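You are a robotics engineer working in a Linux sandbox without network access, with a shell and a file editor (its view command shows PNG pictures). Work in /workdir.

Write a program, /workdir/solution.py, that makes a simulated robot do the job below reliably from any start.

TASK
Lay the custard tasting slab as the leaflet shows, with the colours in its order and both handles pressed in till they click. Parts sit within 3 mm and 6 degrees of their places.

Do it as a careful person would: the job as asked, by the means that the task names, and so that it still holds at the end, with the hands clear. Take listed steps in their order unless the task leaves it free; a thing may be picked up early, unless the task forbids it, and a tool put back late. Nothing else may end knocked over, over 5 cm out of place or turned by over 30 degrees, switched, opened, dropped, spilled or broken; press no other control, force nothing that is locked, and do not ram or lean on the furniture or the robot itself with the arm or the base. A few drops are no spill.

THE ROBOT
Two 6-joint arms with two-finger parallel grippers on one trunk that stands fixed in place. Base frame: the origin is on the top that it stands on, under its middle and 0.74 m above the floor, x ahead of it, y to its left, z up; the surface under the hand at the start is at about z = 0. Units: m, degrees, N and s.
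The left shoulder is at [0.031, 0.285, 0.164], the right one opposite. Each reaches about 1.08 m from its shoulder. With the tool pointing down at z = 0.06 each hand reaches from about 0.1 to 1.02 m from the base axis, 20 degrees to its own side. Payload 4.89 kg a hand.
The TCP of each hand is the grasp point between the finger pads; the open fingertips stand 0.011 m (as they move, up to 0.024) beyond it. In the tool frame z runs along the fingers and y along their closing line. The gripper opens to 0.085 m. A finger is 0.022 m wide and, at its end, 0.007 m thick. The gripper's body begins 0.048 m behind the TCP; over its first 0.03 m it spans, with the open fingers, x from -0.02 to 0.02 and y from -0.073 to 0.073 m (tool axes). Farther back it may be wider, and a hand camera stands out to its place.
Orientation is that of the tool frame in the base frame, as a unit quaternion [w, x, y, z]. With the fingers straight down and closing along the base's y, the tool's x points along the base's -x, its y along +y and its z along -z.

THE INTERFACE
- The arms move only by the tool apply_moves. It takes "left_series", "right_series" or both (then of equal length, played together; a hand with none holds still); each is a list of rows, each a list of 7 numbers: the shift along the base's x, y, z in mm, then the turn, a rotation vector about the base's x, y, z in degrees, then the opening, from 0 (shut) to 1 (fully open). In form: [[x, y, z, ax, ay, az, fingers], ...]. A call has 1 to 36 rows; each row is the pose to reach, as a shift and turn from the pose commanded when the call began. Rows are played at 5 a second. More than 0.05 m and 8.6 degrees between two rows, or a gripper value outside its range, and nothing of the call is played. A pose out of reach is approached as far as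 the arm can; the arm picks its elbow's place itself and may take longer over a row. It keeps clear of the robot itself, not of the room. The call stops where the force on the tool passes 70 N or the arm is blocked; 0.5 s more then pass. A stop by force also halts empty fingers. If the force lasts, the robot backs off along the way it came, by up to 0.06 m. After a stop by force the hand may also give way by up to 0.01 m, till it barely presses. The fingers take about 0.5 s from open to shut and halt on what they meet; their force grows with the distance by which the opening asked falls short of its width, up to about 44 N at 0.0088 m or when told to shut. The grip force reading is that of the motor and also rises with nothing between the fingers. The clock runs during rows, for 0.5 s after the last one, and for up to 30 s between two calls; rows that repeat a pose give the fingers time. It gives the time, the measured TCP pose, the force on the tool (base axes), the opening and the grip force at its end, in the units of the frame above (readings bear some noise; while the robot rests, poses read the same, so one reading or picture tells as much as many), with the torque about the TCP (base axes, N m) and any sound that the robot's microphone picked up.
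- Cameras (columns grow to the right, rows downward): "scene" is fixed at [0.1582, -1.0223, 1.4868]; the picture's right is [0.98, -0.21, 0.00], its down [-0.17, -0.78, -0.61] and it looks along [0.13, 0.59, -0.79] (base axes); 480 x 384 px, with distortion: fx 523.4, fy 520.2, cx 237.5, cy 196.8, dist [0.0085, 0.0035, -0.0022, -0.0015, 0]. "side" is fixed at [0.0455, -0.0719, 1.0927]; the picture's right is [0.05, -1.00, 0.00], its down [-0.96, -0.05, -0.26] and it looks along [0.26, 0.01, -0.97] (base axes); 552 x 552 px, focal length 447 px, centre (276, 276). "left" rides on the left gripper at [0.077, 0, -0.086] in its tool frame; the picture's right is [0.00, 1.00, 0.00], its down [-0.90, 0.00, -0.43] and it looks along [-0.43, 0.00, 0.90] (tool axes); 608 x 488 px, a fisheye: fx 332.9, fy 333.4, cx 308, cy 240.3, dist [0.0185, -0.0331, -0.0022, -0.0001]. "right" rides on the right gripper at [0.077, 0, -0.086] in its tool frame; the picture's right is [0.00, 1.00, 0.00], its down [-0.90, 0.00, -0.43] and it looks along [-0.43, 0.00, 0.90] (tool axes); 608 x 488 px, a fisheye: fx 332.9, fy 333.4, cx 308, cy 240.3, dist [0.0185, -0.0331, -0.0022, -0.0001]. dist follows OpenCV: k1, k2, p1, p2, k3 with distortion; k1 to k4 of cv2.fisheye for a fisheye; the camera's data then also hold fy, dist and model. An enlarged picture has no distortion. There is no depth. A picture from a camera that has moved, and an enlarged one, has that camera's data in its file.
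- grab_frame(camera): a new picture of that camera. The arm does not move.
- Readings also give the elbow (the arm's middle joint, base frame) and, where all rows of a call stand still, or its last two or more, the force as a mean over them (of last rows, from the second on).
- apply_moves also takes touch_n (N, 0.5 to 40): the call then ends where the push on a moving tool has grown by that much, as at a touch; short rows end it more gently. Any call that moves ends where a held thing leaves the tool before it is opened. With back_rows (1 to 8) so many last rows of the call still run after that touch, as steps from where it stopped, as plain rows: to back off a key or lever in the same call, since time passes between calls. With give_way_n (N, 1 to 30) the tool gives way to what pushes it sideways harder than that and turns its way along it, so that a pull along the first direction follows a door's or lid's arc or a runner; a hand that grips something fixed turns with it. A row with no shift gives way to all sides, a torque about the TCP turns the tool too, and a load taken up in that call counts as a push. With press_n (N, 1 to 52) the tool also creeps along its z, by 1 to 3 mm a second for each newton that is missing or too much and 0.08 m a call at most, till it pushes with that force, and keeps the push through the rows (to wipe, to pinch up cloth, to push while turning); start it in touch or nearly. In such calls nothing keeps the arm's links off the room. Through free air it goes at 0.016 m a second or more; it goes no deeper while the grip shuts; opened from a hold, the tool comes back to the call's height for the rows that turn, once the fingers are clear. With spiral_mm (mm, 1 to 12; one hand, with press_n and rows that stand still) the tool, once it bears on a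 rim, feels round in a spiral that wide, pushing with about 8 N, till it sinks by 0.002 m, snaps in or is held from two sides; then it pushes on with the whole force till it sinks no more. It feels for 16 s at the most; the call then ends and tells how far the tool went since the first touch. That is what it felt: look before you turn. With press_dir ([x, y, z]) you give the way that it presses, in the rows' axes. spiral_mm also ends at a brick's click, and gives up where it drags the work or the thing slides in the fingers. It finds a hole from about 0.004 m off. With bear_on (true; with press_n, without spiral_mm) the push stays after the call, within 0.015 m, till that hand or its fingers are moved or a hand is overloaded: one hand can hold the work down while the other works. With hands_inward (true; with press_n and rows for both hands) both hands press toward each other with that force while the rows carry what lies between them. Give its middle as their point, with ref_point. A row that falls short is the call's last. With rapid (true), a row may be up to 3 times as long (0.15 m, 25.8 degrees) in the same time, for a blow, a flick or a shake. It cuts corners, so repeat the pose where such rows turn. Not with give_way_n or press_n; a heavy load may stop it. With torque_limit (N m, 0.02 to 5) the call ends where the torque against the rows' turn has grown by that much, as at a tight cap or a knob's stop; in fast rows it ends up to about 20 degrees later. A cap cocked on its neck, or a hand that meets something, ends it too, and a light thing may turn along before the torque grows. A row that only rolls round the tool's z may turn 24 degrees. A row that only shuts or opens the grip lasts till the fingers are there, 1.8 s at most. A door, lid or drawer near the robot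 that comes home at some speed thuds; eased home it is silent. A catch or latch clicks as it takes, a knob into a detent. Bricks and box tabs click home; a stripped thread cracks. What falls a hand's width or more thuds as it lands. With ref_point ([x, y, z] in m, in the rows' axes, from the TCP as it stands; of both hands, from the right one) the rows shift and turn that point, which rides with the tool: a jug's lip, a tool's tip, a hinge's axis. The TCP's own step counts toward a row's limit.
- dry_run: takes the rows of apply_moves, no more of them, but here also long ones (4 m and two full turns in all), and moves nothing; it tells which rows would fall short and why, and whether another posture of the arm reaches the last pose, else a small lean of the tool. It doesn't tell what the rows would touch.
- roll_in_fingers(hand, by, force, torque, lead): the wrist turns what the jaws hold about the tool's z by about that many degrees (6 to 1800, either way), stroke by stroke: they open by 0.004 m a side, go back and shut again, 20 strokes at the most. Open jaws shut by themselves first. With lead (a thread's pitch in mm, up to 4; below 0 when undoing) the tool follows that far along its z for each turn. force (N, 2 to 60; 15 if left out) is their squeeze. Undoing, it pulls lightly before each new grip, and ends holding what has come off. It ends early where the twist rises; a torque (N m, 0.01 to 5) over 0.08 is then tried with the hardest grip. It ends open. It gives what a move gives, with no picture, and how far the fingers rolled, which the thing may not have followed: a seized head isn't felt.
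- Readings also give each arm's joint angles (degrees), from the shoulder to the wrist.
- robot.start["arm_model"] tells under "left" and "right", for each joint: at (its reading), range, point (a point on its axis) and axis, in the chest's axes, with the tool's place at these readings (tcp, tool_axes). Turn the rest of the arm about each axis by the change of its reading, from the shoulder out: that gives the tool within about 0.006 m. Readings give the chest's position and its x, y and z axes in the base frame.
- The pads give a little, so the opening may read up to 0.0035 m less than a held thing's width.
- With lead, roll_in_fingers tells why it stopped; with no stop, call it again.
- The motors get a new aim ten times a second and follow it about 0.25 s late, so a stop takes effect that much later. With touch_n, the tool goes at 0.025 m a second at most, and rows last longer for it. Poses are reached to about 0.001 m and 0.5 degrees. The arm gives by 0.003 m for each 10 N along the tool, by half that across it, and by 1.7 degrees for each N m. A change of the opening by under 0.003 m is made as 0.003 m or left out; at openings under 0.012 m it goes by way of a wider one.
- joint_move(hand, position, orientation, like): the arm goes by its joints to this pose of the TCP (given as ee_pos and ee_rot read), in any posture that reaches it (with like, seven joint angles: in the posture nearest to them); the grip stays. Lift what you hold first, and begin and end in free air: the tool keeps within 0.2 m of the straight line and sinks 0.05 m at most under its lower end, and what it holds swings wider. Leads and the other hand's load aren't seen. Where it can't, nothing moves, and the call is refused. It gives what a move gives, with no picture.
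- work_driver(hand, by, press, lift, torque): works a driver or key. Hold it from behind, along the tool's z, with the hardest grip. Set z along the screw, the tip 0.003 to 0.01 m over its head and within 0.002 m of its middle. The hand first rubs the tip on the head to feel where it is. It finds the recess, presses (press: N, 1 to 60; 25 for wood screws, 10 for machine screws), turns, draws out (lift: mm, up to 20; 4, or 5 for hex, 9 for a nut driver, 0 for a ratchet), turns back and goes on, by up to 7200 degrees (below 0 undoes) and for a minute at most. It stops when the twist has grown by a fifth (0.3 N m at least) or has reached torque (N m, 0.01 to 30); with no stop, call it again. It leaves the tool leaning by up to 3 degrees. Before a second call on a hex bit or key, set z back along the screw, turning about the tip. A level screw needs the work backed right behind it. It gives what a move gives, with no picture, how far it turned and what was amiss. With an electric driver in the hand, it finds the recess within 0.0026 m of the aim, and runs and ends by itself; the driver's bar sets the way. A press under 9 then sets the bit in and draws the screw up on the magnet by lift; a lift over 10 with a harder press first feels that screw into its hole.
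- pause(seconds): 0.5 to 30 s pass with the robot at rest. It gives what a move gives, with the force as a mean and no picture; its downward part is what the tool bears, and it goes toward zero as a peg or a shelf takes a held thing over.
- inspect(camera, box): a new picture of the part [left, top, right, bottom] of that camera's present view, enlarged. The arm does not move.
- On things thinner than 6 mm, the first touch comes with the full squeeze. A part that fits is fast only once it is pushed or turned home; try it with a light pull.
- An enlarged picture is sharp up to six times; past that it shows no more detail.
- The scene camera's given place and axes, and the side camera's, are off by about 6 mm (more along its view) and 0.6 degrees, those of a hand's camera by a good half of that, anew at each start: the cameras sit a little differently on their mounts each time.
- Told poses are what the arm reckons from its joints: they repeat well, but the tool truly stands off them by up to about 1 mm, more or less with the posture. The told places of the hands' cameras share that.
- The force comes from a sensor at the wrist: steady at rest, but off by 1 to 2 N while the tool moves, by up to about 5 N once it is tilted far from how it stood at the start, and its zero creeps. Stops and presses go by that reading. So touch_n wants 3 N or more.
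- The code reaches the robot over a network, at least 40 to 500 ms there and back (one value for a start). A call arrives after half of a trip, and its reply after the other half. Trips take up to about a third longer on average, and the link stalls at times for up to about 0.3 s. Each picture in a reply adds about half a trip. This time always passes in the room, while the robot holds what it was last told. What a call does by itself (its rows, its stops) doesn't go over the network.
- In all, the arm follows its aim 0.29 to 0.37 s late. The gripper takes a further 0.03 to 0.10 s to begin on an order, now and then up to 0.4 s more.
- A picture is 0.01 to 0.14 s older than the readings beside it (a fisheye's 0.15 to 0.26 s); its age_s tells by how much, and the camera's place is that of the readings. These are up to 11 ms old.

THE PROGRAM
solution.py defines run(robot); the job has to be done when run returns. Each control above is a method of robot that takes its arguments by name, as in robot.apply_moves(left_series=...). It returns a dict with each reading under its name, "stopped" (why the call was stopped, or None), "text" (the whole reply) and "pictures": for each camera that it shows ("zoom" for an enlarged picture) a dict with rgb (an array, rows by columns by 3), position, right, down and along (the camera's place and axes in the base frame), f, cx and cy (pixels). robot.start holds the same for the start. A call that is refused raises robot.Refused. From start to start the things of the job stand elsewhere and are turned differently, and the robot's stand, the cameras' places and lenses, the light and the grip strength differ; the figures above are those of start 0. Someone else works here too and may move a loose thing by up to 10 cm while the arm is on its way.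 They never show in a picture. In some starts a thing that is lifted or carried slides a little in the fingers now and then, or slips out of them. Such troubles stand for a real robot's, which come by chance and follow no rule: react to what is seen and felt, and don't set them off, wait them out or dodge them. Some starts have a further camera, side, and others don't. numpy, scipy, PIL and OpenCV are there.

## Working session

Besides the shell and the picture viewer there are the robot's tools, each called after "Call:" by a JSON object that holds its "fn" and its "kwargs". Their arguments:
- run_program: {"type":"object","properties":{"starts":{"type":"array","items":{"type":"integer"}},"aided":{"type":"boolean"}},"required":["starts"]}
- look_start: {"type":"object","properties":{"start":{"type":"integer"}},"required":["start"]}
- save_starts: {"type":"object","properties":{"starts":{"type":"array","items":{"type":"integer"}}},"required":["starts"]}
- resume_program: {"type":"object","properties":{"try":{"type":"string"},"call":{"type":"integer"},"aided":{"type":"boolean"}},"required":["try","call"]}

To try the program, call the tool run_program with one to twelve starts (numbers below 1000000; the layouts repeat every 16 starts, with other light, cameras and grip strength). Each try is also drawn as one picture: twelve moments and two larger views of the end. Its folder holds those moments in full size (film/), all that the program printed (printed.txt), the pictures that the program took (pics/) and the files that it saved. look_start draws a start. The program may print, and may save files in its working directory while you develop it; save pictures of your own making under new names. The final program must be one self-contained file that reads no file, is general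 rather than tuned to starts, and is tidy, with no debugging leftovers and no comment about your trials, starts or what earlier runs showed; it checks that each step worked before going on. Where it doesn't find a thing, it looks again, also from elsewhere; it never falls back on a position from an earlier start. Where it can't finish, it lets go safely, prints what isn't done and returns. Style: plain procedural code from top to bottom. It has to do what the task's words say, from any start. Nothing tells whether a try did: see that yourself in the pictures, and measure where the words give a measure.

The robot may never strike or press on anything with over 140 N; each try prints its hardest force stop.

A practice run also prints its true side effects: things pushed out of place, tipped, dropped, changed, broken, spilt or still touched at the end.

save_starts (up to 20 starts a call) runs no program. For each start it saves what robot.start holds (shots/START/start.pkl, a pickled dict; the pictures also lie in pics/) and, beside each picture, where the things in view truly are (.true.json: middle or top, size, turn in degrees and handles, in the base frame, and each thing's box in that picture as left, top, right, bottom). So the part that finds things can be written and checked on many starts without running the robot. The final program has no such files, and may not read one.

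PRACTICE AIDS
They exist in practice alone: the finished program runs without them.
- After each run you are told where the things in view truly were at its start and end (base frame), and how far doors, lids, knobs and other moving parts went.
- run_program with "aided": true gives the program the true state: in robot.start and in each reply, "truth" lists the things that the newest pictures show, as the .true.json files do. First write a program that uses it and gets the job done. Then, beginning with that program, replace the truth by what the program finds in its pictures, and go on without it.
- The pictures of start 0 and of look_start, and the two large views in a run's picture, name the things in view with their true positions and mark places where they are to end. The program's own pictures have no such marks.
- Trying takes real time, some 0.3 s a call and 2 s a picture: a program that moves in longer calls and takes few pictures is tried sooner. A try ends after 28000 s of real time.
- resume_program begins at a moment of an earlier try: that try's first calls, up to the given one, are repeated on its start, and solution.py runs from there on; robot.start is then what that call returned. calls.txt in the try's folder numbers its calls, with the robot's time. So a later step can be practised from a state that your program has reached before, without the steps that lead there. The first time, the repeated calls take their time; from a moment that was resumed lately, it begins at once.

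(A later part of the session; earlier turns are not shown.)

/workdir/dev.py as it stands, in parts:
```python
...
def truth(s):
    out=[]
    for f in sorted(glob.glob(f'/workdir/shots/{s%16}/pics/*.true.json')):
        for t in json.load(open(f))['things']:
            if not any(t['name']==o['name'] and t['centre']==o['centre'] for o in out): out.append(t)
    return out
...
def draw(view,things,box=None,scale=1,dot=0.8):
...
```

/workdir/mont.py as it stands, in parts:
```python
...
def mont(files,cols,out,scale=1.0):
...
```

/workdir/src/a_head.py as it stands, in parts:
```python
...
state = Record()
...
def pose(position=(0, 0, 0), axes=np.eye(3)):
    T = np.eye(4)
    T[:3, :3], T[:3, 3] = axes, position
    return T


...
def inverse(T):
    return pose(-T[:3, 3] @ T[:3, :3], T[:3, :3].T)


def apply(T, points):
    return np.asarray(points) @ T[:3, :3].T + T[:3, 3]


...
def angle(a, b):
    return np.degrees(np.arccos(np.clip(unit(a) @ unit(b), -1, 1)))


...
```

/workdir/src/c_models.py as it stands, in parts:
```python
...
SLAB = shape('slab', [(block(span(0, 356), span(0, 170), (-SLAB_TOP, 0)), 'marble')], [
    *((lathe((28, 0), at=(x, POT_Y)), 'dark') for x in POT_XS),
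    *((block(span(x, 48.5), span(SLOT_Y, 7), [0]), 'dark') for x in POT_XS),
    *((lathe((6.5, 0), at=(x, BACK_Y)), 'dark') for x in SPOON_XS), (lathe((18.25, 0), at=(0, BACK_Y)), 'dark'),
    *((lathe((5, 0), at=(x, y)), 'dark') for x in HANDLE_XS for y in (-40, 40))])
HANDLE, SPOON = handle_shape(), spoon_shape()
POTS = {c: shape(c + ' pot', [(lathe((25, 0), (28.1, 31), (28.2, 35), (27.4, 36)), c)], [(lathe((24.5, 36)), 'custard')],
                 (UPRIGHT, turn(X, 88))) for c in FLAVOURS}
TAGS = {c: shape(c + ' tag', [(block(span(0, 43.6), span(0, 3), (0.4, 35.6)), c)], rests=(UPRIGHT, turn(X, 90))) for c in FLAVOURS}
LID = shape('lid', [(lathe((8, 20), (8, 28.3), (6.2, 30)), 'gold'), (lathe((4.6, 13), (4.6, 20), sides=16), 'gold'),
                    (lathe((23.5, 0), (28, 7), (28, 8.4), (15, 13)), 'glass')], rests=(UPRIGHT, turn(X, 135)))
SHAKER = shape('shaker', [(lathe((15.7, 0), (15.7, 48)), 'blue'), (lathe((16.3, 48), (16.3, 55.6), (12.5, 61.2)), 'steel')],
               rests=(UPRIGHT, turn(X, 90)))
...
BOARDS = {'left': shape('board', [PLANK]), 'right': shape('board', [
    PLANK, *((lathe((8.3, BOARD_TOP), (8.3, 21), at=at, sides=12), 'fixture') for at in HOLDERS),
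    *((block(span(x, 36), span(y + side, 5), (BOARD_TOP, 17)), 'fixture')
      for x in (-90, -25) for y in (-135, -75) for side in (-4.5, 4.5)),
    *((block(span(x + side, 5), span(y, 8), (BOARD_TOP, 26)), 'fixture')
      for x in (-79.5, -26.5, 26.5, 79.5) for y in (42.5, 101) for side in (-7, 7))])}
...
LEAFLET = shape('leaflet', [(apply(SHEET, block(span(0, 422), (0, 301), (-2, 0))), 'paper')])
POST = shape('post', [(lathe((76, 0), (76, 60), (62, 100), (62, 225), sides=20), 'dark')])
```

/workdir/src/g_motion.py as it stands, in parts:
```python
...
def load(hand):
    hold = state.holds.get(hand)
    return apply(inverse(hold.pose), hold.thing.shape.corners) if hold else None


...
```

```bash
cd /workdir && cat src/z_dev.py dev.py build.py mont.py; ls runs; ls runs/012* | head -150
```

```text
import time as _time
_dev = Record(n=0, t0=_time.time(), file=None)


def _fmt(a):
    if isinstance(a, (list, tuple)):
        return '(' + ' '.join(map(_fmt, a)) + ')'
    if isinstance(a, np.ndarray):
        return '[' + ' '.join(map(_fmt, a.ravel())) + ']'
    if isinstance(a, (float, np.floating)):
        return '%.4f' % a if abs(a) < 0.1 else '%.3f' % a if abs(a) < 1 else '%.1f' % a
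    return str(a)


def dev_log(*a):
    a = list(a)
    for i in range(len(a) - 1):
        if all(isinstance(x, np.ndarray) and x.shape == (3,) for x in a[i:i + 2]) and a[0] not in ('calibrate',):
            a[i] = 'mm[%.1f %.1f %.1f]' % tuple(a[i] * 1000)
            a[i + 1] = 'deg[%.1f %.1f %.1f]' % tuple(a[i + 1])
    with open('log.txt', 'a') as f:
        f.write('%4.0f %4.0f %s\n' % (state.reply['t'], _time.time() - _dev.t0, ' '.join(map(_fmt, a))))


def dev_reply(hand, rows, options):
    r = state.reply
    lines = [l for l in r['text'].split('\n') if not l.startswith(('left_', 'right_', 'chest', 't:', 'truth', 'left joints', 'right joints', 'stopped in'))]
    if r['stopped'] and 'as much as was asked' not in r['stopped']:
        lines.append(r['stopped'])
    if any(lines):
        dev_log('   |', hand, len(rows), ' / '.join(l[:200] for l in lines))


def dev_views(tag, views, things, T=None):
    import pickle
    _dev.n += 1
    ims = []
    for view in views:
        im = np.uint8(np.clip(view.light, 0, 1) ** (1 / 2.2) * 255)[:, :, ::-1].copy()
        for k, t in enumerate(things):
            P = T if k == 0 and T is not None else t.pose
            if P is None or not (np.abs(project(view, apply(P, t.shape.skin[::20])) - 304) < 304).all(1).any():
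                continue
            for u in project(view, outline(view, t, P)[0]):
                if 0 <= u[0] < 607 and 0 <= u[1] < 607:
                    cv2.circle(im, (int(u[0] * 16), int(u[1] * 16)), 11, (255, 0, 255) if 'pink' not in t.shape.name else (255, 255, 0), -1, cv2.LINE_AA, 4)
        ims.append(cv2.resize(im, (608, 608)))
    name = '%03d_%s_%s' % (_dev.n, tag, things[0].shape.name.replace(' ', '_'))
    cv2.imwrite(name + '.jpg', np.hstack(ims), [cv2.IMWRITE_JPEG_QUALITY, 88])
    dump = dict(views=[dict(hand=v.hand, told=v.told, pose=v.pose, f=v.f, centre=v.centre, arms=v.arms, png=v.png) for v in views], T=T, white=state.white, mount=state.mount,
                things=[(t.shape.name, t.shape is BOARDS['left'], t.pose, t.laid, t is things[0]) for t in state.things], walls=state.walls,
                holds={h: {k: v for k, v in vars(x).items() if k != 'thing'} for h, x in state.holds.items()}, tools={h: tool(h) for h in HANDS})
    pickle.dump(dump, open(name + '.pkl', 'wb'))
    dev_log('   pic', name)


_make_view = make_view


def make_view(hand, picture, arms):
    view = _make_view(hand, picture, arms)
    view.png = cv2.imencode('.webp', picture['rgb'], [cv2.IMWRITE_WEBP_QUALITY, 98])[1]
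    return view
import pickle,json,glob,sys,time,re
for _f in ('a_head','b_kin','c_models','d_vision','e_search','f_room','g_motion','h_look','i_plan','j_task'):
    try: _s=open(f'/workdir/src/{_f}.py').read()
    except FileNotFoundError: continue
    exec(compile(_s,_f,'exec'))
from mont import mont
np.set_printoptions(suppress=True,linewidth=160)
state.__dict__.update(mount={h:np.eye(4) for h in HANDS},things=[],white={},holds={},walls=np.array([.66,.69]))
STARTS=[33,18,19,20,21,22,23,25,26,27,30,31]
def truth(s):
    out=[]
    for f in sorted(glob.glob(f'/workdir/shots/{s%16}/pics/*.true.json')):
        for t in json.load(open(f))['things']:
            if not any(t['name']==o['name'] and t['centre']==o['centre'] for o in out): out.append(t)
    return out
def loadviews(s):
    V=[]
    for p in pickle.load(open(f'/workdir/runs/011_start{s}/data.pkl','rb'))['views']:
        p['rgb']=cv2.imdecode(p['rgb'],1); v=make_view(p['hand'],p,{h:stance(h,solve(h,p['tools'][h]),p['gaps'][h]) for h in HANDS}); v.tag=p['tag']; v.rgb=p['rgb']; V.append(v)
    return V
def draw(view,things,box=None,scale=1,dot=0.8):
    im=view.rgb[:,:,::-1]; o=np.zeros(2)
    if box is not None:
        c=project(view,np.array(box[0])); r=box[1]*view.f/((np.array(box[0])-view.pose[:3,3])@view.pose[:3,2]); scale=box[2]/2/r; o=c-r
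    n=box[2] if box is not None else int(608*scale)
    im=cv2.warpAffine(im,np.array([[scale,0,-o[0]*scale],[0,scale,-o[1]*scale]]),(n,n),flags=cv2.INTER_CUBIC)
    for t in things:
        if t.pose is None: continue
        P=outline(view,t,t.pose)[0]
        for u in (project(view,P)-o)*scale:
            if 0<=u[0]<n-1 and 0<=u[1]<n-1: cv2.circle(im,(int(u[0]*16),int(u[1]*16)),int(16*dot),(255,0,255) if 'pink' not in t.shape.name else (255,255,0),-1,cv2.LINE_AA,4)
    return im
def ortho(v,T,w,h,res):
    a,b=np.meshgrid((np.arange(w)-(w-1)/2)*res,(np.arange(h)-(h-1)/2)*res)
    m=project(v,apply(T,np.dstack([a,-b,0*a]))).astype(np.float32)
    return cv2.remap(v.rgb,m,None,cv2.INTER_CUBIC)[:,:,::-1].copy()

def ray(v,u): return unit(v.pose[:3,:3]@np.r_[(np.array(u)-v.centre)/v.f,1])
def tri(*vu):
    A=np.zeros((3,3)); b=np.zeros(3)
    for v,u in vu:
        d=ray(v,u); M=np.eye(3)-np.outer(d,d); A+=M; b+=M@v.pose[:3,3]
    return np.linalg.solve(A,b)
def hit(v,u,z):
    e,d=v.pose[:3,3],ray(v,u); return e+d*(z-e[2])/d[2]
import sys,re
mods=['a_head','b_kin','c_models','d_vision','e_search','f_room','g_motion','h_look','i_plan','j_task']
s=''.join(open(f'/workdir/src/{m}.py').read().rstrip('\n')+'\n' for m in mods)
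s=re.sub(r'\n+(# -{20})',r'\n\n\n\1',s)
if 'final' in sys.argv: s=''.join(l for l in s.splitlines(True) if not l.rstrip().endswith('# dev'))
else:
    s+=open('/workdir/src/z_dev.py').read()
    for f in sys.argv[1:]: s+=open(f).read()
open('/workdir/solution.py','w').write(s); compile(s,'solution.py','exec'); print(len(s.splitlines()),'lines')
import sys,cv2,numpy as np
def mont(files,cols,out,scale=1.0):
    ims=[cv2.imread(f) if isinstance(f,str) else f for f in files]
    ims=[cv2.resize(i,None,fx=scale,fy=scale,interpolation=cv2.INTER_CUBIC if scale>1 else cv2.INTER_AREA) for i in ims]
    h=max(i.shape[0] for i in ims); w=max(i.shape[1] for i in ims)
    rows=(len(ims)+cols-1)//cols
    M=np.zeros((rows*h,cols*w,3),np.uint8)
    for k,i in enumerate(ims):
        r,c=divmod(k,cols); M[r*h:r*h+i.shape[0],c*w:c*w+i.shape[1]]=i
    cv2.imwrite(out,M)
if __name__=='__main__':
    mont(sys.argv[4:],int(sys.argv[2]),sys.argv[1],float(sys.argv[3]))
002_start0
003_start0
004_start0
005_start1
005_start2
005_start3
005_start4
005_start5
005_start6
005_start7
005_start8
006_start10
006_start11
006_start12
006_start13
006_start14
006_start15
006_start16
006_start9
007_start16
008_start16
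009_start16
010_start17
011_start18
011_start19
011_start20
011_start21
011_start22
011_start23
011_start25
011_start26
011_start27
011_start30
011_start31
011_start33
012_start16
001_slab_slab.jpg
001_slab_slab.pkl
002_survey_slab.jpg
002_survey_slab.pkl
003_slab_slab.jpg
003_slab_slab.pkl
004_survey_slab.jpg
004_survey_slab.pkl
005_pre_handle.jpg
005_pre_handle.pkl
006_hold_handle.jpg
006_hold_handle.pkl
007_done_handle.jpg
007_done_handle.pkl
008_pre_handle.jpg
008_pre_handle.pkl
009_hold_handle.jpg
009_hold_handle.pkl
010_done_handle.jpg
010_done_handle.pkl
011_pre_yellow_pot.jpg
011_pre_yellow_pot.pkl
012_hold_yellow_pot.jpg
012_hold_yellow_pot.pkl
013_done_yellow_pot.jpg
013_done_yellow_pot.pkl
014_pre_brown_pot.jpg
014_pre_brown_pot.pkl
015_hold_brown_pot.jpg
015_hold_brown_pot.pkl
016_done_brown_pot.jpg
016_done_brown_pot.pkl
017_pre_pink_pot.jpg
017_pre_pink_pot.pkl
018_survey_slab.jpg
018_survey_slab.pkl
019_pre_pink_pot.jpg
019_pre_pink_pot.pkl
020_hold_pink_pot.jpg
020_hold_pink_pot.pkl
021_done_pink_pot.jpg
021_done_pink_pot.pkl
022_pre_green_pot.jpg
022_pre_green_pot.pkl
023_hold_green_pot.jpg
023_hold_green_pot.pkl
024_done_green_pot.jpg
024_done_green_pot.pkl
025_pre_lid.jpg
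025_pre_lid.pkl
026_hold_lid.jpg
026_hold_lid.pkl
027_done_lid.jpg
027_done_lid.pkl
028_pre_lid.jpg
028_pre_lid.pkl
029_hold_lid.jpg
029_hold_lid.pkl
030_hold_lid.jpg
030_hold_lid.pkl
031_done_lid.jpg
031_done_lid.pkl
032_pre_lid.jpg
032_pre_lid.pkl
033_hold_lid.jpg
033_hold_lid.pkl
034_done_lid.jpg
034_done_lid.pkl
035_pre_lid.jpg
035_pre_lid.pkl
036_hold_lid.jpg
036_hold_lid.pkl
037_hold_lid.jpg
037_hold_lid.pkl
038_done_lid.jpg
038_done_lid.pkl
039_pre_yellow_tag.jpg
039_pre_yellow_tag.pkl
040_hold_yellow_tag.jpg
040_hold_yellow_tag.pkl
041_done_yellow_tag.jpg
041_done_yellow_tag.pkl
042_pre_brown_tag.jpg
042_pre_brown_tag.pkl
043_hold_brown_tag.jpg
043_hold_brown_tag.pkl
044_done_brown_tag.jpg
044_done_brown_tag.pkl
045_pre_pink_tag.jpg
045_pre_pink_tag.pkl
046_hold_pink_tag.jpg
046_hold_pink_tag.pkl
047_done_pink_tag.jpg
047_done_pink_tag.pkl
048_pre_green_tag.jpg
048_pre_green_tag.pkl
049_hold_green_tag.jpg
049_hold_green_tag.pkl
050_done_green_tag.jpg
050_done_green_tag.pkl
051_pre_shaker.jpg
051_pre_shaker.pkl
052_hold_shaker.jpg
052_hold_shaker.pkl
053_done_shaker.jpg
053_done_shaker.pkl
054_pre_spoon.jpg
054_pre_spoon.pkl
055_hold_spoon.jpg
055_hold_spoon.pkl
056_hold_spoon.jpg
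056_hold_spoon.pkl
057_hold_spoon.jpg
057_hold_spoon.pkl
058_done_spoon.jpg
058_done_spoon.pkl
059_pre_spoon.jpg
059_pre_spoon.pkl
060_hold_spoon.jpg
060_hold_spoon.pkl
061_hold_spoon.jpg
061_hold_spoon.pkl
062_done_spoon.jpg
062_done_spoon.pkl
063_pre_spoon.jpg
063_pre_spoon.pkl
064_hold_spoon.jpg
064_hold_spoon.pkl
065_hold_spoon.jpg
065_hold_spoon.pkl
066_hold_spoon.jpg
066_hold_spoon.pkl
067_done_spoon.jpg
067_done_spoon.pkl
068_pre_spoon.jpg
068_pre_spoon.pkl
069_hold_spoon.jpg
069_hold_spoon.pkl
070_hold_spoon.jpg
070_hold_spoon.pkl
071_done_spoon.jpg
071_done_spoon.pkl
calls.txt
film
film.png
log.txt
pics
printed.txt
solution.py
```

```bash
cd /workdir/runs/012_start16 && grep -v '   pic' log.txt | tail -130; cat printed.txt
```

```text
 755 1096 plan brown tag [0.229 -0.183 0.0274] (right 0.887 [0.0000 0.0000 0.0280] 0.0190 1.2)
 760 1101 pregrasp brown tag 0.956 mm[1.4 1.0 0.0] deg[0.1 0.7 -0.3]
 771 1111 at mm[-1.1 -0.4 -0.2] deg[0.3 -0.0 0.1] (-0.200 0.700 0.800) False
 772 1114 grip right brown tag 0.0027 0.0030 (0.100 0.400 0.700)
 775 1118 carry right 0.508 None
 783 1136 register right 1.000 mm[1.4 0.2 0.1] deg[0.0 -0.0 0.1]
 783 1137 register left 1.0 mm[0.4 0.2 0.2] deg[-0.0 0.2 -0.0]
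 783 1137 hold brown tag 0.854 mm[-0.5 -0.3 0.3] deg[0.1 -0.4 -1.0]
 791 1148 lower 4 mm[-0.2 0.9 6.6] deg[-0.2 0.2 -0.4] (0.400 -0.800 0.700) True 0
 793 1153 lower 7 mm[-0.2 0.7 0.3] deg[-0.1 0.1 -0.3] (0.100 -0.100 1.5) True 0
 799 1164 register right 1.0 mm[1.4 -0.1 0.2] deg[-0.0 -0.1 0.1]
 799 1164 register left 1.0 mm[0.4 0.2 0.1] deg[-0.0 0.1 -0.0]
 799 1164 verify brown tag 0.835 0.0006 0.396 mm[-0.1 0.6 0.3] deg[0.1 0.1 -0.4]
 799 1164 JOB pink tag at 35 mm
 799 1164 plan pink tag [0.286 -0.250 0.0279] (right 0.810 [0.0000 0.0000 0.0280] 0.0190 0.719)
 805 1170 pregrasp pink tag 0.984 mm[0.8 0.3 0.0] deg[-0.1 -0.6 0.3]
 815 1182 at mm[0.1 0.2 -0.1] deg[0.2 0.2 0.0] (0.200 0.100 0.400) False
 816 1185 grip right pink tag 0.0027 0.0030 (-0.200 0.200 0.300)
 818 1189 carry right 0.429 None
 827 1209 register right 1.0 mm[1.1 -0.3 0.4] deg[0.0 -0.1 0.1]
 827 1209 register left 0.976 mm[0.2 0.2 0.1] deg[-0.0 0.1 0.0]
 827 1209 hold pink tag 0.978 mm[-0.2 -0.2 0.5] deg[0.2 -0.1 -0.7]
 835 1221 lower 4 mm[-0.2 0.1 -0.3] deg[-0.1 0.3 -0.4] (-0.100 0.100 1.4) True 0
 842 1233 register right 1.0 mm[1.1 -0.0 0.3] deg[0.0 -0.0 0.1]
 842 1233 register left 0.991 mm[0.3 0.1 0.0] deg[-0.0 0.1 0.0]
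 842 1233 verify pink tag 0.980 0.0014 2.6 mm[0.9 0.2 -1.2] deg[1.3 -0.4 2.2]
 842 1233 JOB green tag at 105 mm
 842 1233 plan green tag [0.226 -0.248 0.0276] (right 0.888 [0.0000 0.0000 0.0280] 0.0190 15.4)
 846 1240 pregrasp green tag 0.984 mm[0.8 1.3 0.0] deg[-0.1 -0.3 0.7]
 857 1251 at mm[-0.4 0.0 -0.2] deg[0.3 -0.0 -0.4] (0.400 -0.200 0.400) False
 858 1253 grip right green tag 0.0027 0.0030 (-0.200 0.0000 1.0)
 861 1258 carry right 0.465 None
 869 1277 register right 1.0 mm[1.1 -0.1 -0.1] deg[0.0 -0.0 0.2]
 869 1277 register left 1.0 mm[1.0 -0.3 -0.5] deg[0.0 0.1 0.0]
 869 1277 hold green tag 0.954 mm[0.3 -0.5 0.5] deg[-0.0 -0.2 -0.8]
 877 1289 lower 4 mm[-0.9 0.3 0.3] deg[0.1 -0.4 0.3] (-0.300 -0.400 1.4) True 0
 884 1300 register right 0.995 mm[1.2 -0.1 0.2] deg[0.1 -0.0 0.1]
 884 1300 register left 1.0 mm[1.1 -0.4 -0.6] deg[0.0 0.0 -0.0]
 884 1300 verify green tag 0.997 0.0007 0.675 mm[-0.3 -0.2 -0.6] deg[-0.6 0.0 0.4]
 884 1300 JOB shaker at 0 mm
 884 1300 plan shaker [0.264 0.288 0.0405] (left 0.910 [0.0000 0.0000 0.0440] 0.0486 0.661)
 889 1305 pregrasp shaker 0.803 mm[-0.2 0.2 -0.1] deg[-0.2 -0.5 0.0]
 899 1314 at mm[-0.1 -0.3 -0.0] deg[-0.2 -0.1 -0.2] (0.300 -0.300 -0.300) False
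 901 1317 grip left shaker 0.0315 0.0326 (0.200 -0.400 0.200)
 904 1321 carry left 0.412 None
 921 1352 register left 0.983 mm[-0.1 -0.1 0.3] deg[-0.0 0.1 0.0]
 921 1352 register right 0.912 mm[-0.9 -0.0 -1.4] deg[0.2 -0.0 0.1]
 921 1352 hold shaker 0.898 mm[-0.5 0.4 0.2] deg[-0.1 0.2 -0.0]
 927 1361 lower 4 mm[0.4 -0.1 0.7] deg[0.1 0.0 0.0] (0.500 -0.800 0.700) True 0
 934 1370 register left 1.0 mm[-0.2 0.1 0.1] deg[0.0 0.0 0.0]
 934 1370 register right 0.944 mm[-1.1 0.3 -1.9] deg[0.2 -0.1 0.1]
 934 1370 verify shaker 0.888 0.0011 0.855 mm[-0.6 -0.2 1.0] deg[0.4 0.7 0.1]
 934 1370 JOB spoon at -115 mm
 934 1372 plan spoon [0.447 -0.201 0.0233] (right 4.2 [0.0000 0.0000 -0.0250] 0.0248 0.502)
 943 1380 pregrasp spoon 0.905 mm[1.6 0.2 0.3] deg[-0.3 0.4 -1.1]
 953 1390 at mm[-0.5 -0.7 -0.1] deg[0.2 -0.4 -0.3] (0.200 0.200 0.700) False
 954 1392 grip right spoon 0.0080 0.0088 (0.300 0.100 0.800)
 957 1395 carry right None 3.2
 970 1416 hold spoon 0.841 mm[0.5 -0.5 -0.7] deg[-2.1 0.9 -0.1]
 979 1427 grip left spoon 0.0088 0.0088 (-2.3 2.5 0.300)
 983 1435 carry left 0.353 None
 995 1456 register left 1.0 mm[0.2 -0.5 0.1] deg[-0.0 0.0 -0.0]
 995 1456 register right 0.989 mm[0.8 -0.1 -1.1] deg[0.0 -0.1 0.1]
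 995 1456 hold spoon 0.853 mm[0.6 0.1 -0.5] deg[0.5 0.4 9.4]
 998 1463 register left 0.986 mm[0.3 -0.3 0.2] deg[-0.0 0.0 0.0]
 998 1463 register right 0.989 mm[0.8 -0.1 -1.1] deg[0.0 -0.1 0.1]
 998 1464 hold spoon 0.860 mm[0.4 0.2 -0.3] deg[-0.1 -0.7 -0.9]
1007 1475 lower 4 mm[0.3 -0.2 -1.0] deg[0.1 -0.3 -0.0] (-0.200 -0.200 1.0) True 0
1013 1486 register left 1.0 mm[0.4 -0.5 0.2] deg[0.0 0.0 0.0]
1013 1486 register right 0.978 mm[0.8 -0.1 -1.1] deg[0.0 -0.1 0.1]
1013 1486 verify spoon 0.923 0.0015 1.7 mm[0.8 -0.6 -1.1] deg[-0.7 -0.5 1.5]
1013 1486 JOB spoon at -58 mm
1013 1487 plan spoon [0.445 -0.254 0.0244] (right 4.2 [0.0000 0.0000 -0.0250] 0.0248 1.6)
1021 1494 pregrasp spoon 0.803 mm[0.8 0.2 -0.3] deg[-0.3 -1.0 -0.9]
1032 1503 at mm[0.4 -0.1 0.2] deg[-0.5 0.0 -0.3] (0.600 -0.500 0.100) False
1033 1504 grip right spoon 0.0084 0.0088 (0.600 0.200 -0.300)
1035 1507 carry right None 3.3
1046 1524 hold spoon 0.891 mm[-0.8 -0.5 -0.9] deg[16.8 1.2 -0.2]
1055 1533 grip left spoon 0.0084 0.0088 (0.0000 2.3 0.400)
1059 1538 carry left 0.380 None
1071 1559 register left 1.0 mm[0.1 -0.5 0.3] deg[-0.0 0.0 0.0]
1071 1560 register right 0.958 mm[0.7 -0.3 -1.0] deg[0.1 -0.0 0.1]
1071 1560 hold spoon 0.899 mm[-1.6 0.3 1.2] deg[0.3 -1.0 1.9]
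1079 1570 lower 4 mm[0.6 -0.1 -2.0] deg[-0.2 -0.4 0.1] (0.500 -0.400 1.2) True 0
1085 1580 register left 1.0 mm[-0.1 -0.3 0.2] deg[-0.0 0.0 0.0]
1085 1580 register right 0.980 mm[0.7 -0.2 -1.1] deg[0.1 -0.1 0.1]
1085 1580 verify spoon 0.866 0.0020 1.6 mm[1.0 0.4 -1.7] deg[-1.3 0.4 -0.8]
1085 1580 JOB spoon at 58 mm
1085 1582 plan spoon [0.443 -0.307 0.0245] (right 4.2 [0.0000 0.0000 -0.0250] 0.0248 1.5)
1093 1589 pregrasp spoon 0.821 mm[1.1 0.4 0.0] deg[-0.2 -0.0 -0.6]
1103 1597 at mm[0.7 0.1 0.0] deg[0.2 0.4 0.1] (0.900 -0.200 0.200) False
1105 1599 grip right spoon 0.0084 0.0088 (0.200 -0.600 0.500)
1107 1602 carry right None 3.4
1117 1619 hold spoon 0.795 mm[0.1 -0.1 -0.2] deg[15.0 -0.0 -0.2]
1126 1630 grip left spoon 0.0084 0.0088 (-1.3 0.700 0.300)
1130 1635 carry left 0.468 None
1142 1657 register left 0.967 mm[-0.2 -0.2 0.1] deg[-0.0 0.0 0.1]
1142 1657 register right 0.947 mm[-0.0 0.3 -1.6] deg[0.1 -0.1 0.1]
1142 1657 hold spoon 0.840 mm[-0.5 -0.1 1.5] deg[0.2 2.7 -1.7]
1145 1664 register left 0.984 mm[-0.1 -0.2 0.5] deg[0.0 0.0 0.1]
1145 1664 register right 0.969 mm[-0.0 0.3 -1.6] deg[0.1 -0.1 0.1]
1145 1664 hold spoon 0.797 mm[0.2 0.1 -0.3] deg[0.3 0.6 -1.0]
1150 1672 lower 4 mm[-0.1 -0.1 13.4] deg[0.0 0.1 0.2] (0.300 -0.600 0.700) True 0
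1151 1676 lower 7 mm[0.1 -0.2 13.3] deg[0.0 0.1 0.2] (0.400 -0.600 1.1) True 0
1153 1680 lower 10 mm[0.1 -0.2 13.3] deg[0.0 0.1 0.2] (1.0 -0.800 1.2) True 0
1159 1697 spiral ]
the left tool went since the first touch: [-0.0017, 0.0012, -0.0159]
chest position: [0.0001, 0.0001, 0.1641]
chest axes: [[1.0, 0.0, 0.0], [0.0, 1.0, 0.0], [0.0, 0.0, 1.0]]
stopped in row 3 (left hand): it sank and bears again, or is held from two sides; the commanded pose is now the measured one mm[-1.5 1.0 -2.7] deg[0.5 -0.6 0.1]
1160 1700 lower 7 mm[-1.4 1.0 -2.8] deg[0.5 -0.6 0.1] (-0.300 0.200 2.8) False 0
1166 1715 register left 1.0 mm[-0.2 -0.4 0.1] deg[0.1 0.0 0.0]
1166 1715 register right 0.980 mm[-0.0 0.4 -1.6] deg[0.0 -0.1 0.1]
1166 1715 verify spoon 0.853 0.0016 4.8 mm[0.2 0.8 -1.3] deg[0.0 1.1 -4.7]
1166 1715 JOB spoon at 115 mm
1166 1717 plan spoon [0.441 -0.360 0.0247] (right 4.3 [0.0000 0.0000 -0.0250] 0.0248 1.8)
1175 1724 pregrasp spoon 0.807 mm[1.0 0.4 0.1] deg[-0.2 0.1 -0.7]
1185 1733 at mm[-0.3 0.6 -0.6] deg[0.2 0.1 0.0] (0.500 -0.300 0.400) False
1186 1735 grip right spoon 0.0084 0.0088 (0.800 -0.500 0.300)
1189 1738 carry right None 3.4
1205 1761 hold spoon 0.825 mm[0.1 -0.5 0.1] deg[11.7 0.0 -0.0]
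1214 1772 grip left spoon 0.0084 0.0088 (-1.4 3.0 1.3)
1219 1777 carry left 0.526 None
1236 1805 register left 0.986 mm[-0.2 -0.4 -0.3] deg[0.1 -0.0 0.0]
1236 1805 register right 0.934 mm[-0.1 -0.3 -0.9] deg[0.1 -0.1 0.1]
1236 1805 hold spoon 0.885 mm[-1.6 0.4 -0.4] deg[0.3 0.1 1.6]
1244 1815 lower 4 mm[0.7 -0.1 0.0] deg[0.2 -0.1 -0.3] (0.100 -0.700 0.900) True 0
1251 1826 register left 0.976 mm[-0.2 -0.5 -0.2] deg[0.0 -0.0 0.0]
1251 1826 register right 0.943 mm[-0.1 -0.3 -1.0] deg[0.1 -0.1 0.1]
1251 1826 verify spoon 0.849 0.0017 2.5 mm[0.8 0.2 -1.4] deg[-2.1 0.2 -1.3]
pink pot at 35 mm: the left hand touched something on its way
yellow tag at -105 mm: the left arm finds no free way
yellow tag at -105 mm: the left arm finds no free way
The slab is laid.
```

```bash
cd /workdir && python mont.py v/m.png 1 0.8 runs/012_start16/058_done_spoon.jpg runs/012_start16/062_done_spoon.jpg runs/012_start16/071_done_spoon.jpg; ls runs/012_start16/film runs/012_start16/pics | head -30
```

```text
runs/012_start16/film:
00_0s.png
01_40s.png
02_95s.png
03_147s.png
04_209s.png
05_296s.png
06_455s.png
07_623s.png
08_775s.png
09_909s.png
10_1124s.png
11_1262s.png

runs/012_start16/pics:
000_left.json
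000_left.png
000_right.json
000_right.png
000_scene.json
000_scene.png
000_side.json
000_side.png
005_zoom.json
005_zoom.png
008_zoom.json
008_zoom.png
011_zoom.json
011_zoom.png
014_zoom.json
```

View /workdir/v/m.png

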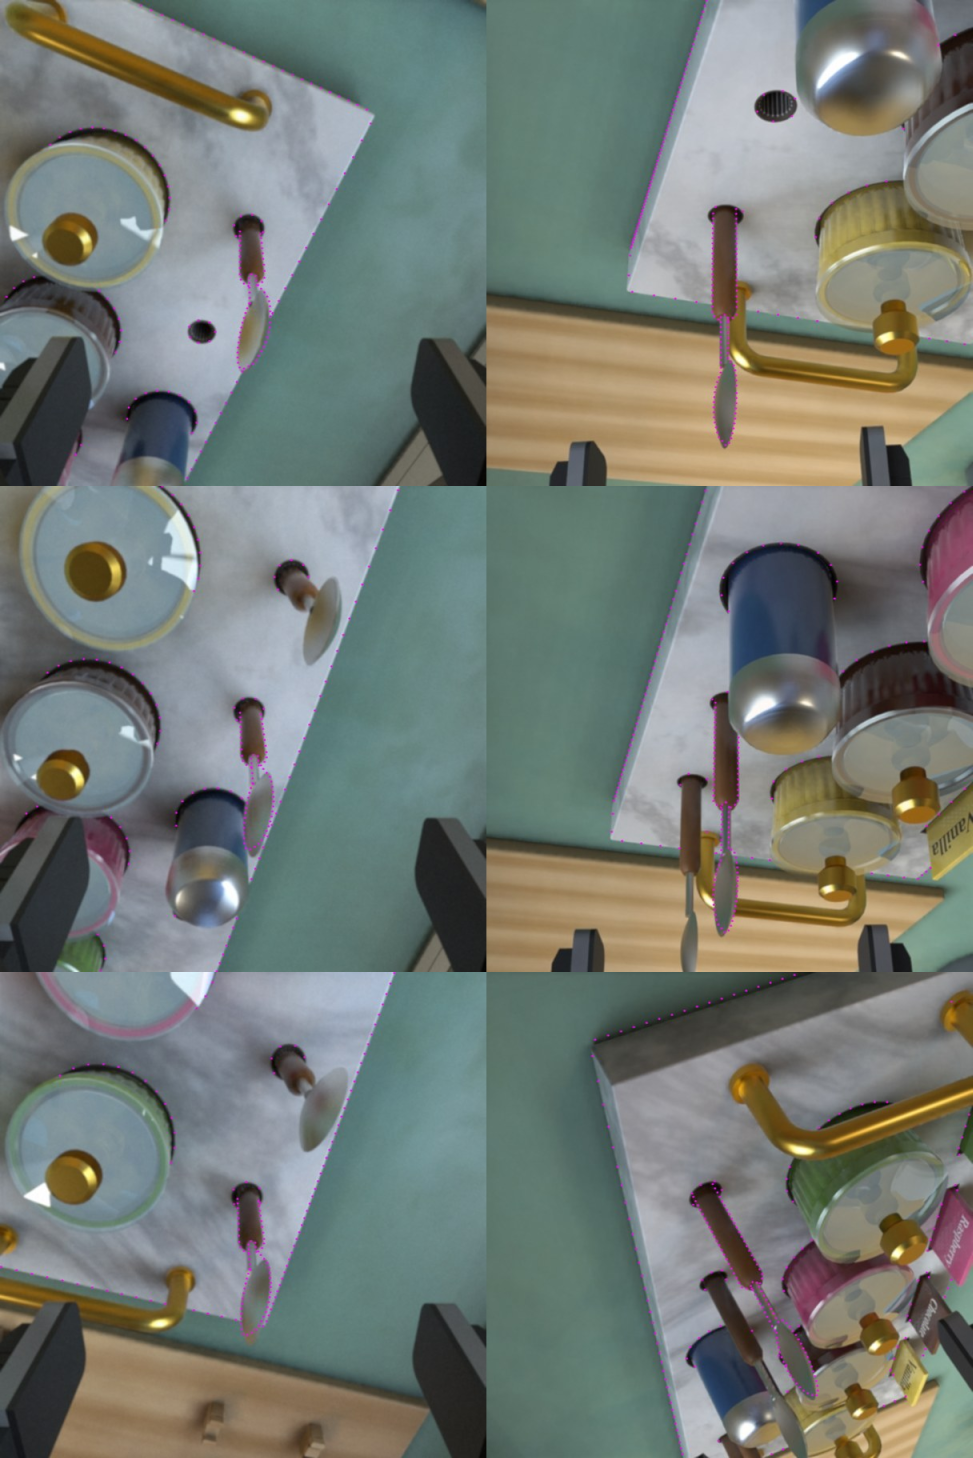

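```bash
cd /workdir && cat > t23.py <<'E'
exec(open('dev.py').read())
def loadp(f):
    d=pickle.load(open(f,'rb'))
    state.white=d['white']; state.mount=d['mount']; state.walls=d['walls']
    V=[]
    for p in d['views']:
        rgb=cv2.imdecode(p['png'],1)
        light=cv2.GaussianBlur((rgb.astype(np.float32)/255)**2.2,(0,0),0.7)
        V.append(Record(hand=p['hand'],told=p['told'],pose=p['pose'],f=p['f'],centre=p['centre'],arms=p['arms'],light=light,maps={},rgb=rgb))
    forms={f.name:f for f in [SLAB,LEAFLET,POST,HANDLE,SPOON,LID,SHAKER,*POTS.values(),*TAGS.values()]}
    state.things=[]; main=None
    for name,left,P,laid,first in d['things']:
        t=Record(shape=BOARDS['left' if left else 'right'] if name=='board' else forms[name],pose=P,laid=laid,last_place=None)
        state.things.append(t)
        if first: main=t
    state.slab,state.leaflet=state.things[:2]
    return d,V,main
E
cat > t24.py <<'E'
exec(open('t23.py').read())
ims=[]
for f in sorted(glob.glob('runs/012_start16/*hold_spoon.pkl'))+sorted(glob.glob('runs/012_start16/*done_spoon.pkl')):
    d,V,t=loadp(f)
    for v in V:
        im=draw(v,[],(apply(d['T'],(0,0,.034)),.026,240))
        loc=apply(inverse(d['T']),v.pose[:3,3])-(0,0,.04)
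        cv2.putText(im,f[17:24]+' az%d el%d'%(np.degrees(np.arctan2(loc[1],loc[0])),90-angle(loc,Z)),(2,12),0,0.45,(0,0,255),1)
        ims.append(im)
mont(ims,6,'v/m.png')
E
OMP_NUM_THREADS=1 python t24.py
```

```text
(no output)
```

View /workdir/v/m.png

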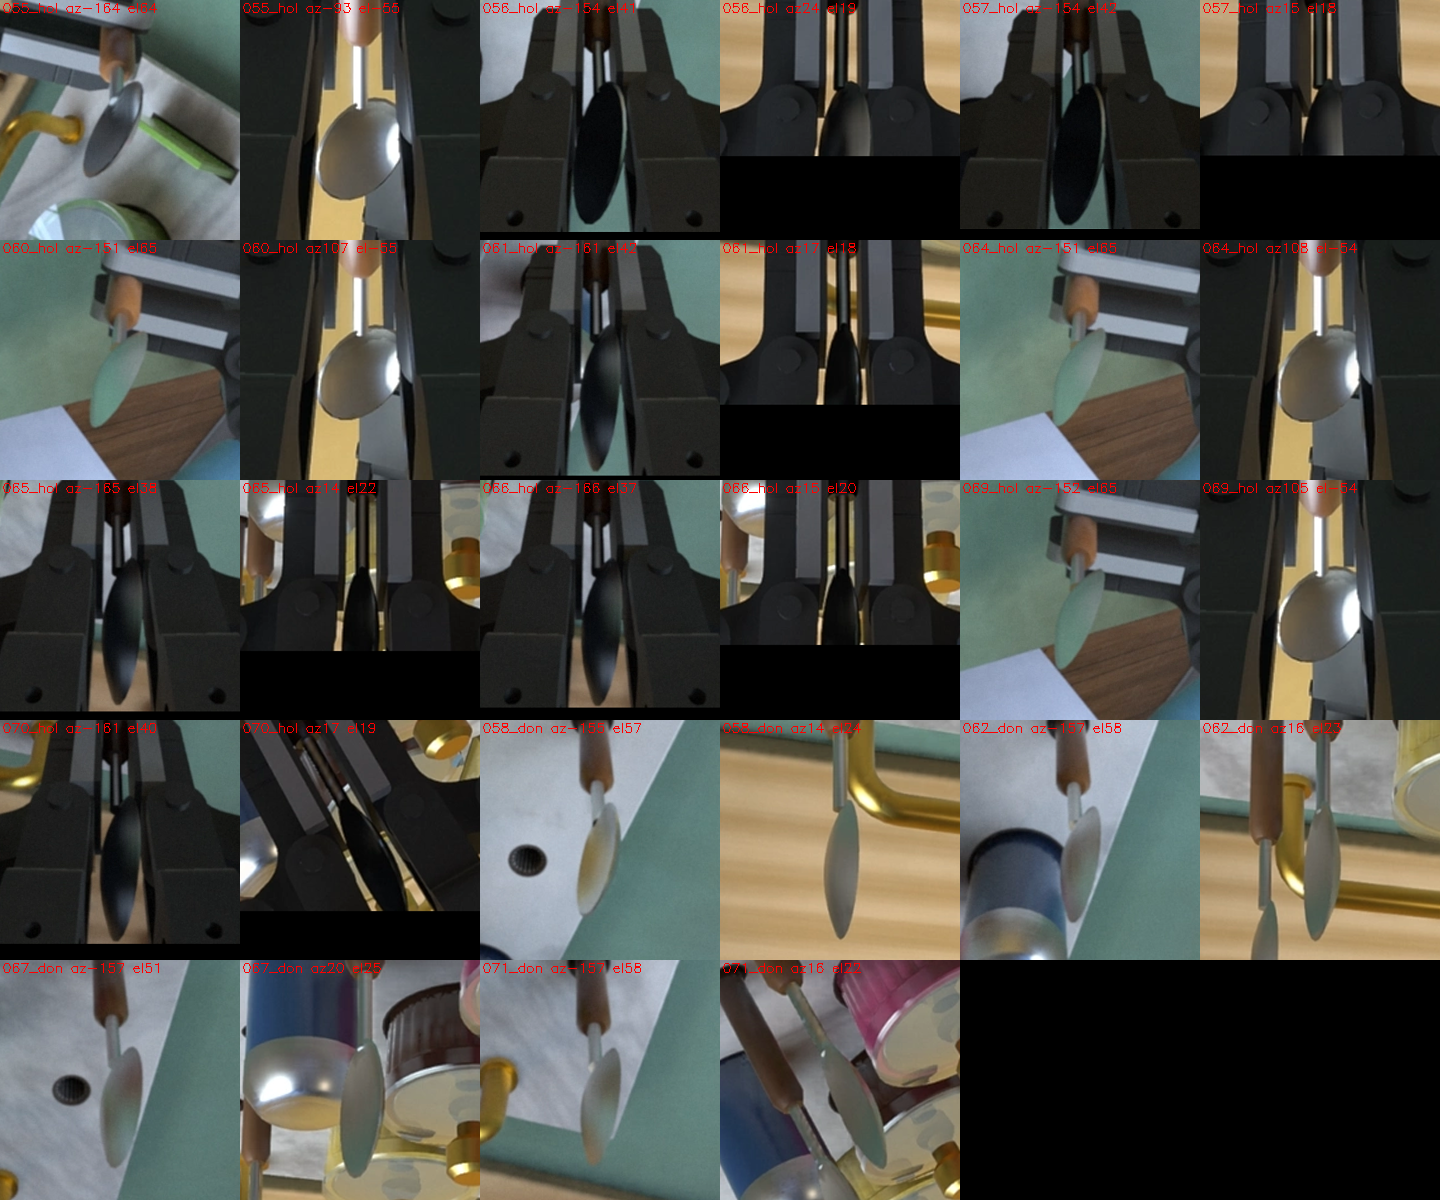

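```bash
cd /workdir && cat > t24.py <<'E'
exec(open('t23.py').read())
ims=[]
for n in ('054_pre','059_pre','055_hold','058_done','062_done','067_done'):
    d,V,t=loadp(f'runs/012_start16/{n}_spoon.pkl')
    for v in V:
        im=draw(v,[],(apply(d['T'],(0,0,.036)),.024,370))
        loc=apply(inverse(d['T']),v.pose[:3,3])-(0,0,.04)
        cv2.putText(im,n+' az%d el%d'%(np.degrees(np.arctan2(loc[1],loc[0])),90-angle(loc,Z)),(2,12),0,0.45,(0,0,255),1)
        ims.append(im)
mont(ims,4,'v/m.png')
for s in range(16):
    print(s,[(t['name'],np.round(t['centre'],3).tolist(),np.round(t['size'],4).tolist(),t.get('yaw_deg',t.get('turn'))) for t in truth(s) if 'spoon' in t['name']][:2])
print([t for t in truth(0) if 'spoon' in t['name']][0])
E
OMP_NUM_THREADS=1 python t24.py
```

```text
0 [('tasting spoon', [0.447, -0.201, 0.024], [0.021, 0.009, 0.109], None), ('tasting spoon', [0.445, -0.254, 0.024], [0.021, 0.009, 0.109], None)]
1 [('tasting spoon', [0.453, -0.18, 0.024], [0.021, 0.009, 0.109], None), ('tasting spoon', [0.453, -0.233, 0.024], [0.021, 0.009, 0.109], None)]
2 [('tasting spoon', [0.452, -0.18, 0.024], [0.021, 0.009, 0.109], None), ('tasting spoon', [0.452, -0.233, 0.024], [0.021, 0.009, 0.109], None)]
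3 [('tasting spoon', [0.452, -0.18, 0.024], [0.021, 0.009, 0.109], None), ('tasting spoon', [0.452, -0.233, 0.024], [0.021, 0.009, 0.109], None)]
4 [('tasting spoon', [0.399, -0.203, 0.024], [0.021, 0.009, 0.109], None), ('tasting spoon', [0.401, -0.256, 0.024], [0.021, 0.009, 0.109], None)]
5 [('tasting spoon', [0.438, -0.188, 0.024], [0.021, 0.009, 0.109], None), ('tasting spoon', [0.437, -0.241, 0.024], [0.021, 0.009, 0.109], None)]
6 [('tasting spoon', [0.418, -0.257, 0.024], [0.021, 0.009, 0.109], None), ('tasting spoon', [0.43, -0.308, 0.024], [0.021, 0.009, 0.109], None)]
7 [('tasting spoon', [0.452, -0.18, 0.024], [0.021, 0.009, 0.109], None), ('tasting spoon', [0.452, -0.233, 0.024], [0.021, 0.009, 0.109], None)]
8 [('tasting spoon', [0.453, -0.28, 0.024], [0.021, 0.009, 0.109], None), ('tasting spoon', [0.453, -0.333, 0.024], [0.021, 0.009, 0.109], None)]
9 [('tasting spoon', [0.438, -0.208, 0.024], [0.021, 0.009, 0.109], None), ('tasting spoon', [0.445, -0.261, 0.024], [0.021, 0.009, 0.109], None)]
10 [('tasting spoon', [0.446, -0.297, 0.024], [0.021, 0.009, 0.109], None), ('tasting spoon', [0.446, -0.35, 0.024], [0.021, 0.009, 0.109], None)]
11 [('tasting spoon', [0.442, -0.233, 0.024], [0.021, 0.009, 0.109], None), ('tasting spoon', [0.444, -0.286, 0.024], [0.021, 0.009, 0.109], None)]
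12 [('tasting spoon', [0.453, -0.18, 0.024], [0.021, 0.009, 0.109], None), ('tasting spoon', [0.453, -0.233, 0.024], [0.021, 0.009, 0.109], None)]
13 [('tasting spoon', [0.434, -0.219, 0.024], [0.021, 0.009, 0.109], None), ('tasting spoon', [0.437, -0.272, 0.024], [0.021, 0.009, 0.109], None)]
14 [('tasting spoon', [0.435, -0.212, 0.024], [0.021, 0.009, 0.109], None), ('tasting spoon', [0.44, -0.264, 0.024], [0.021, 0.009, 0.109], None)]
15 [('tasting spoon', [0.452, -0.18, 0.024], [0.021, 0.009, 0.109], None), ('tasting spoon', [0.452, -0.233, 0.024], [0.021, 0.009, 0.109], None)]
{'name': 'tasting spoon', 'centre': [0.447, -0.201, 0.024], 'size': [0.021, 0.009, 0.109], 'yaw': -92.0, 'tilt': 90, 'foot_top_z': [0.019, 0.028], 'box': [-7, 12, 54, 118]}
```

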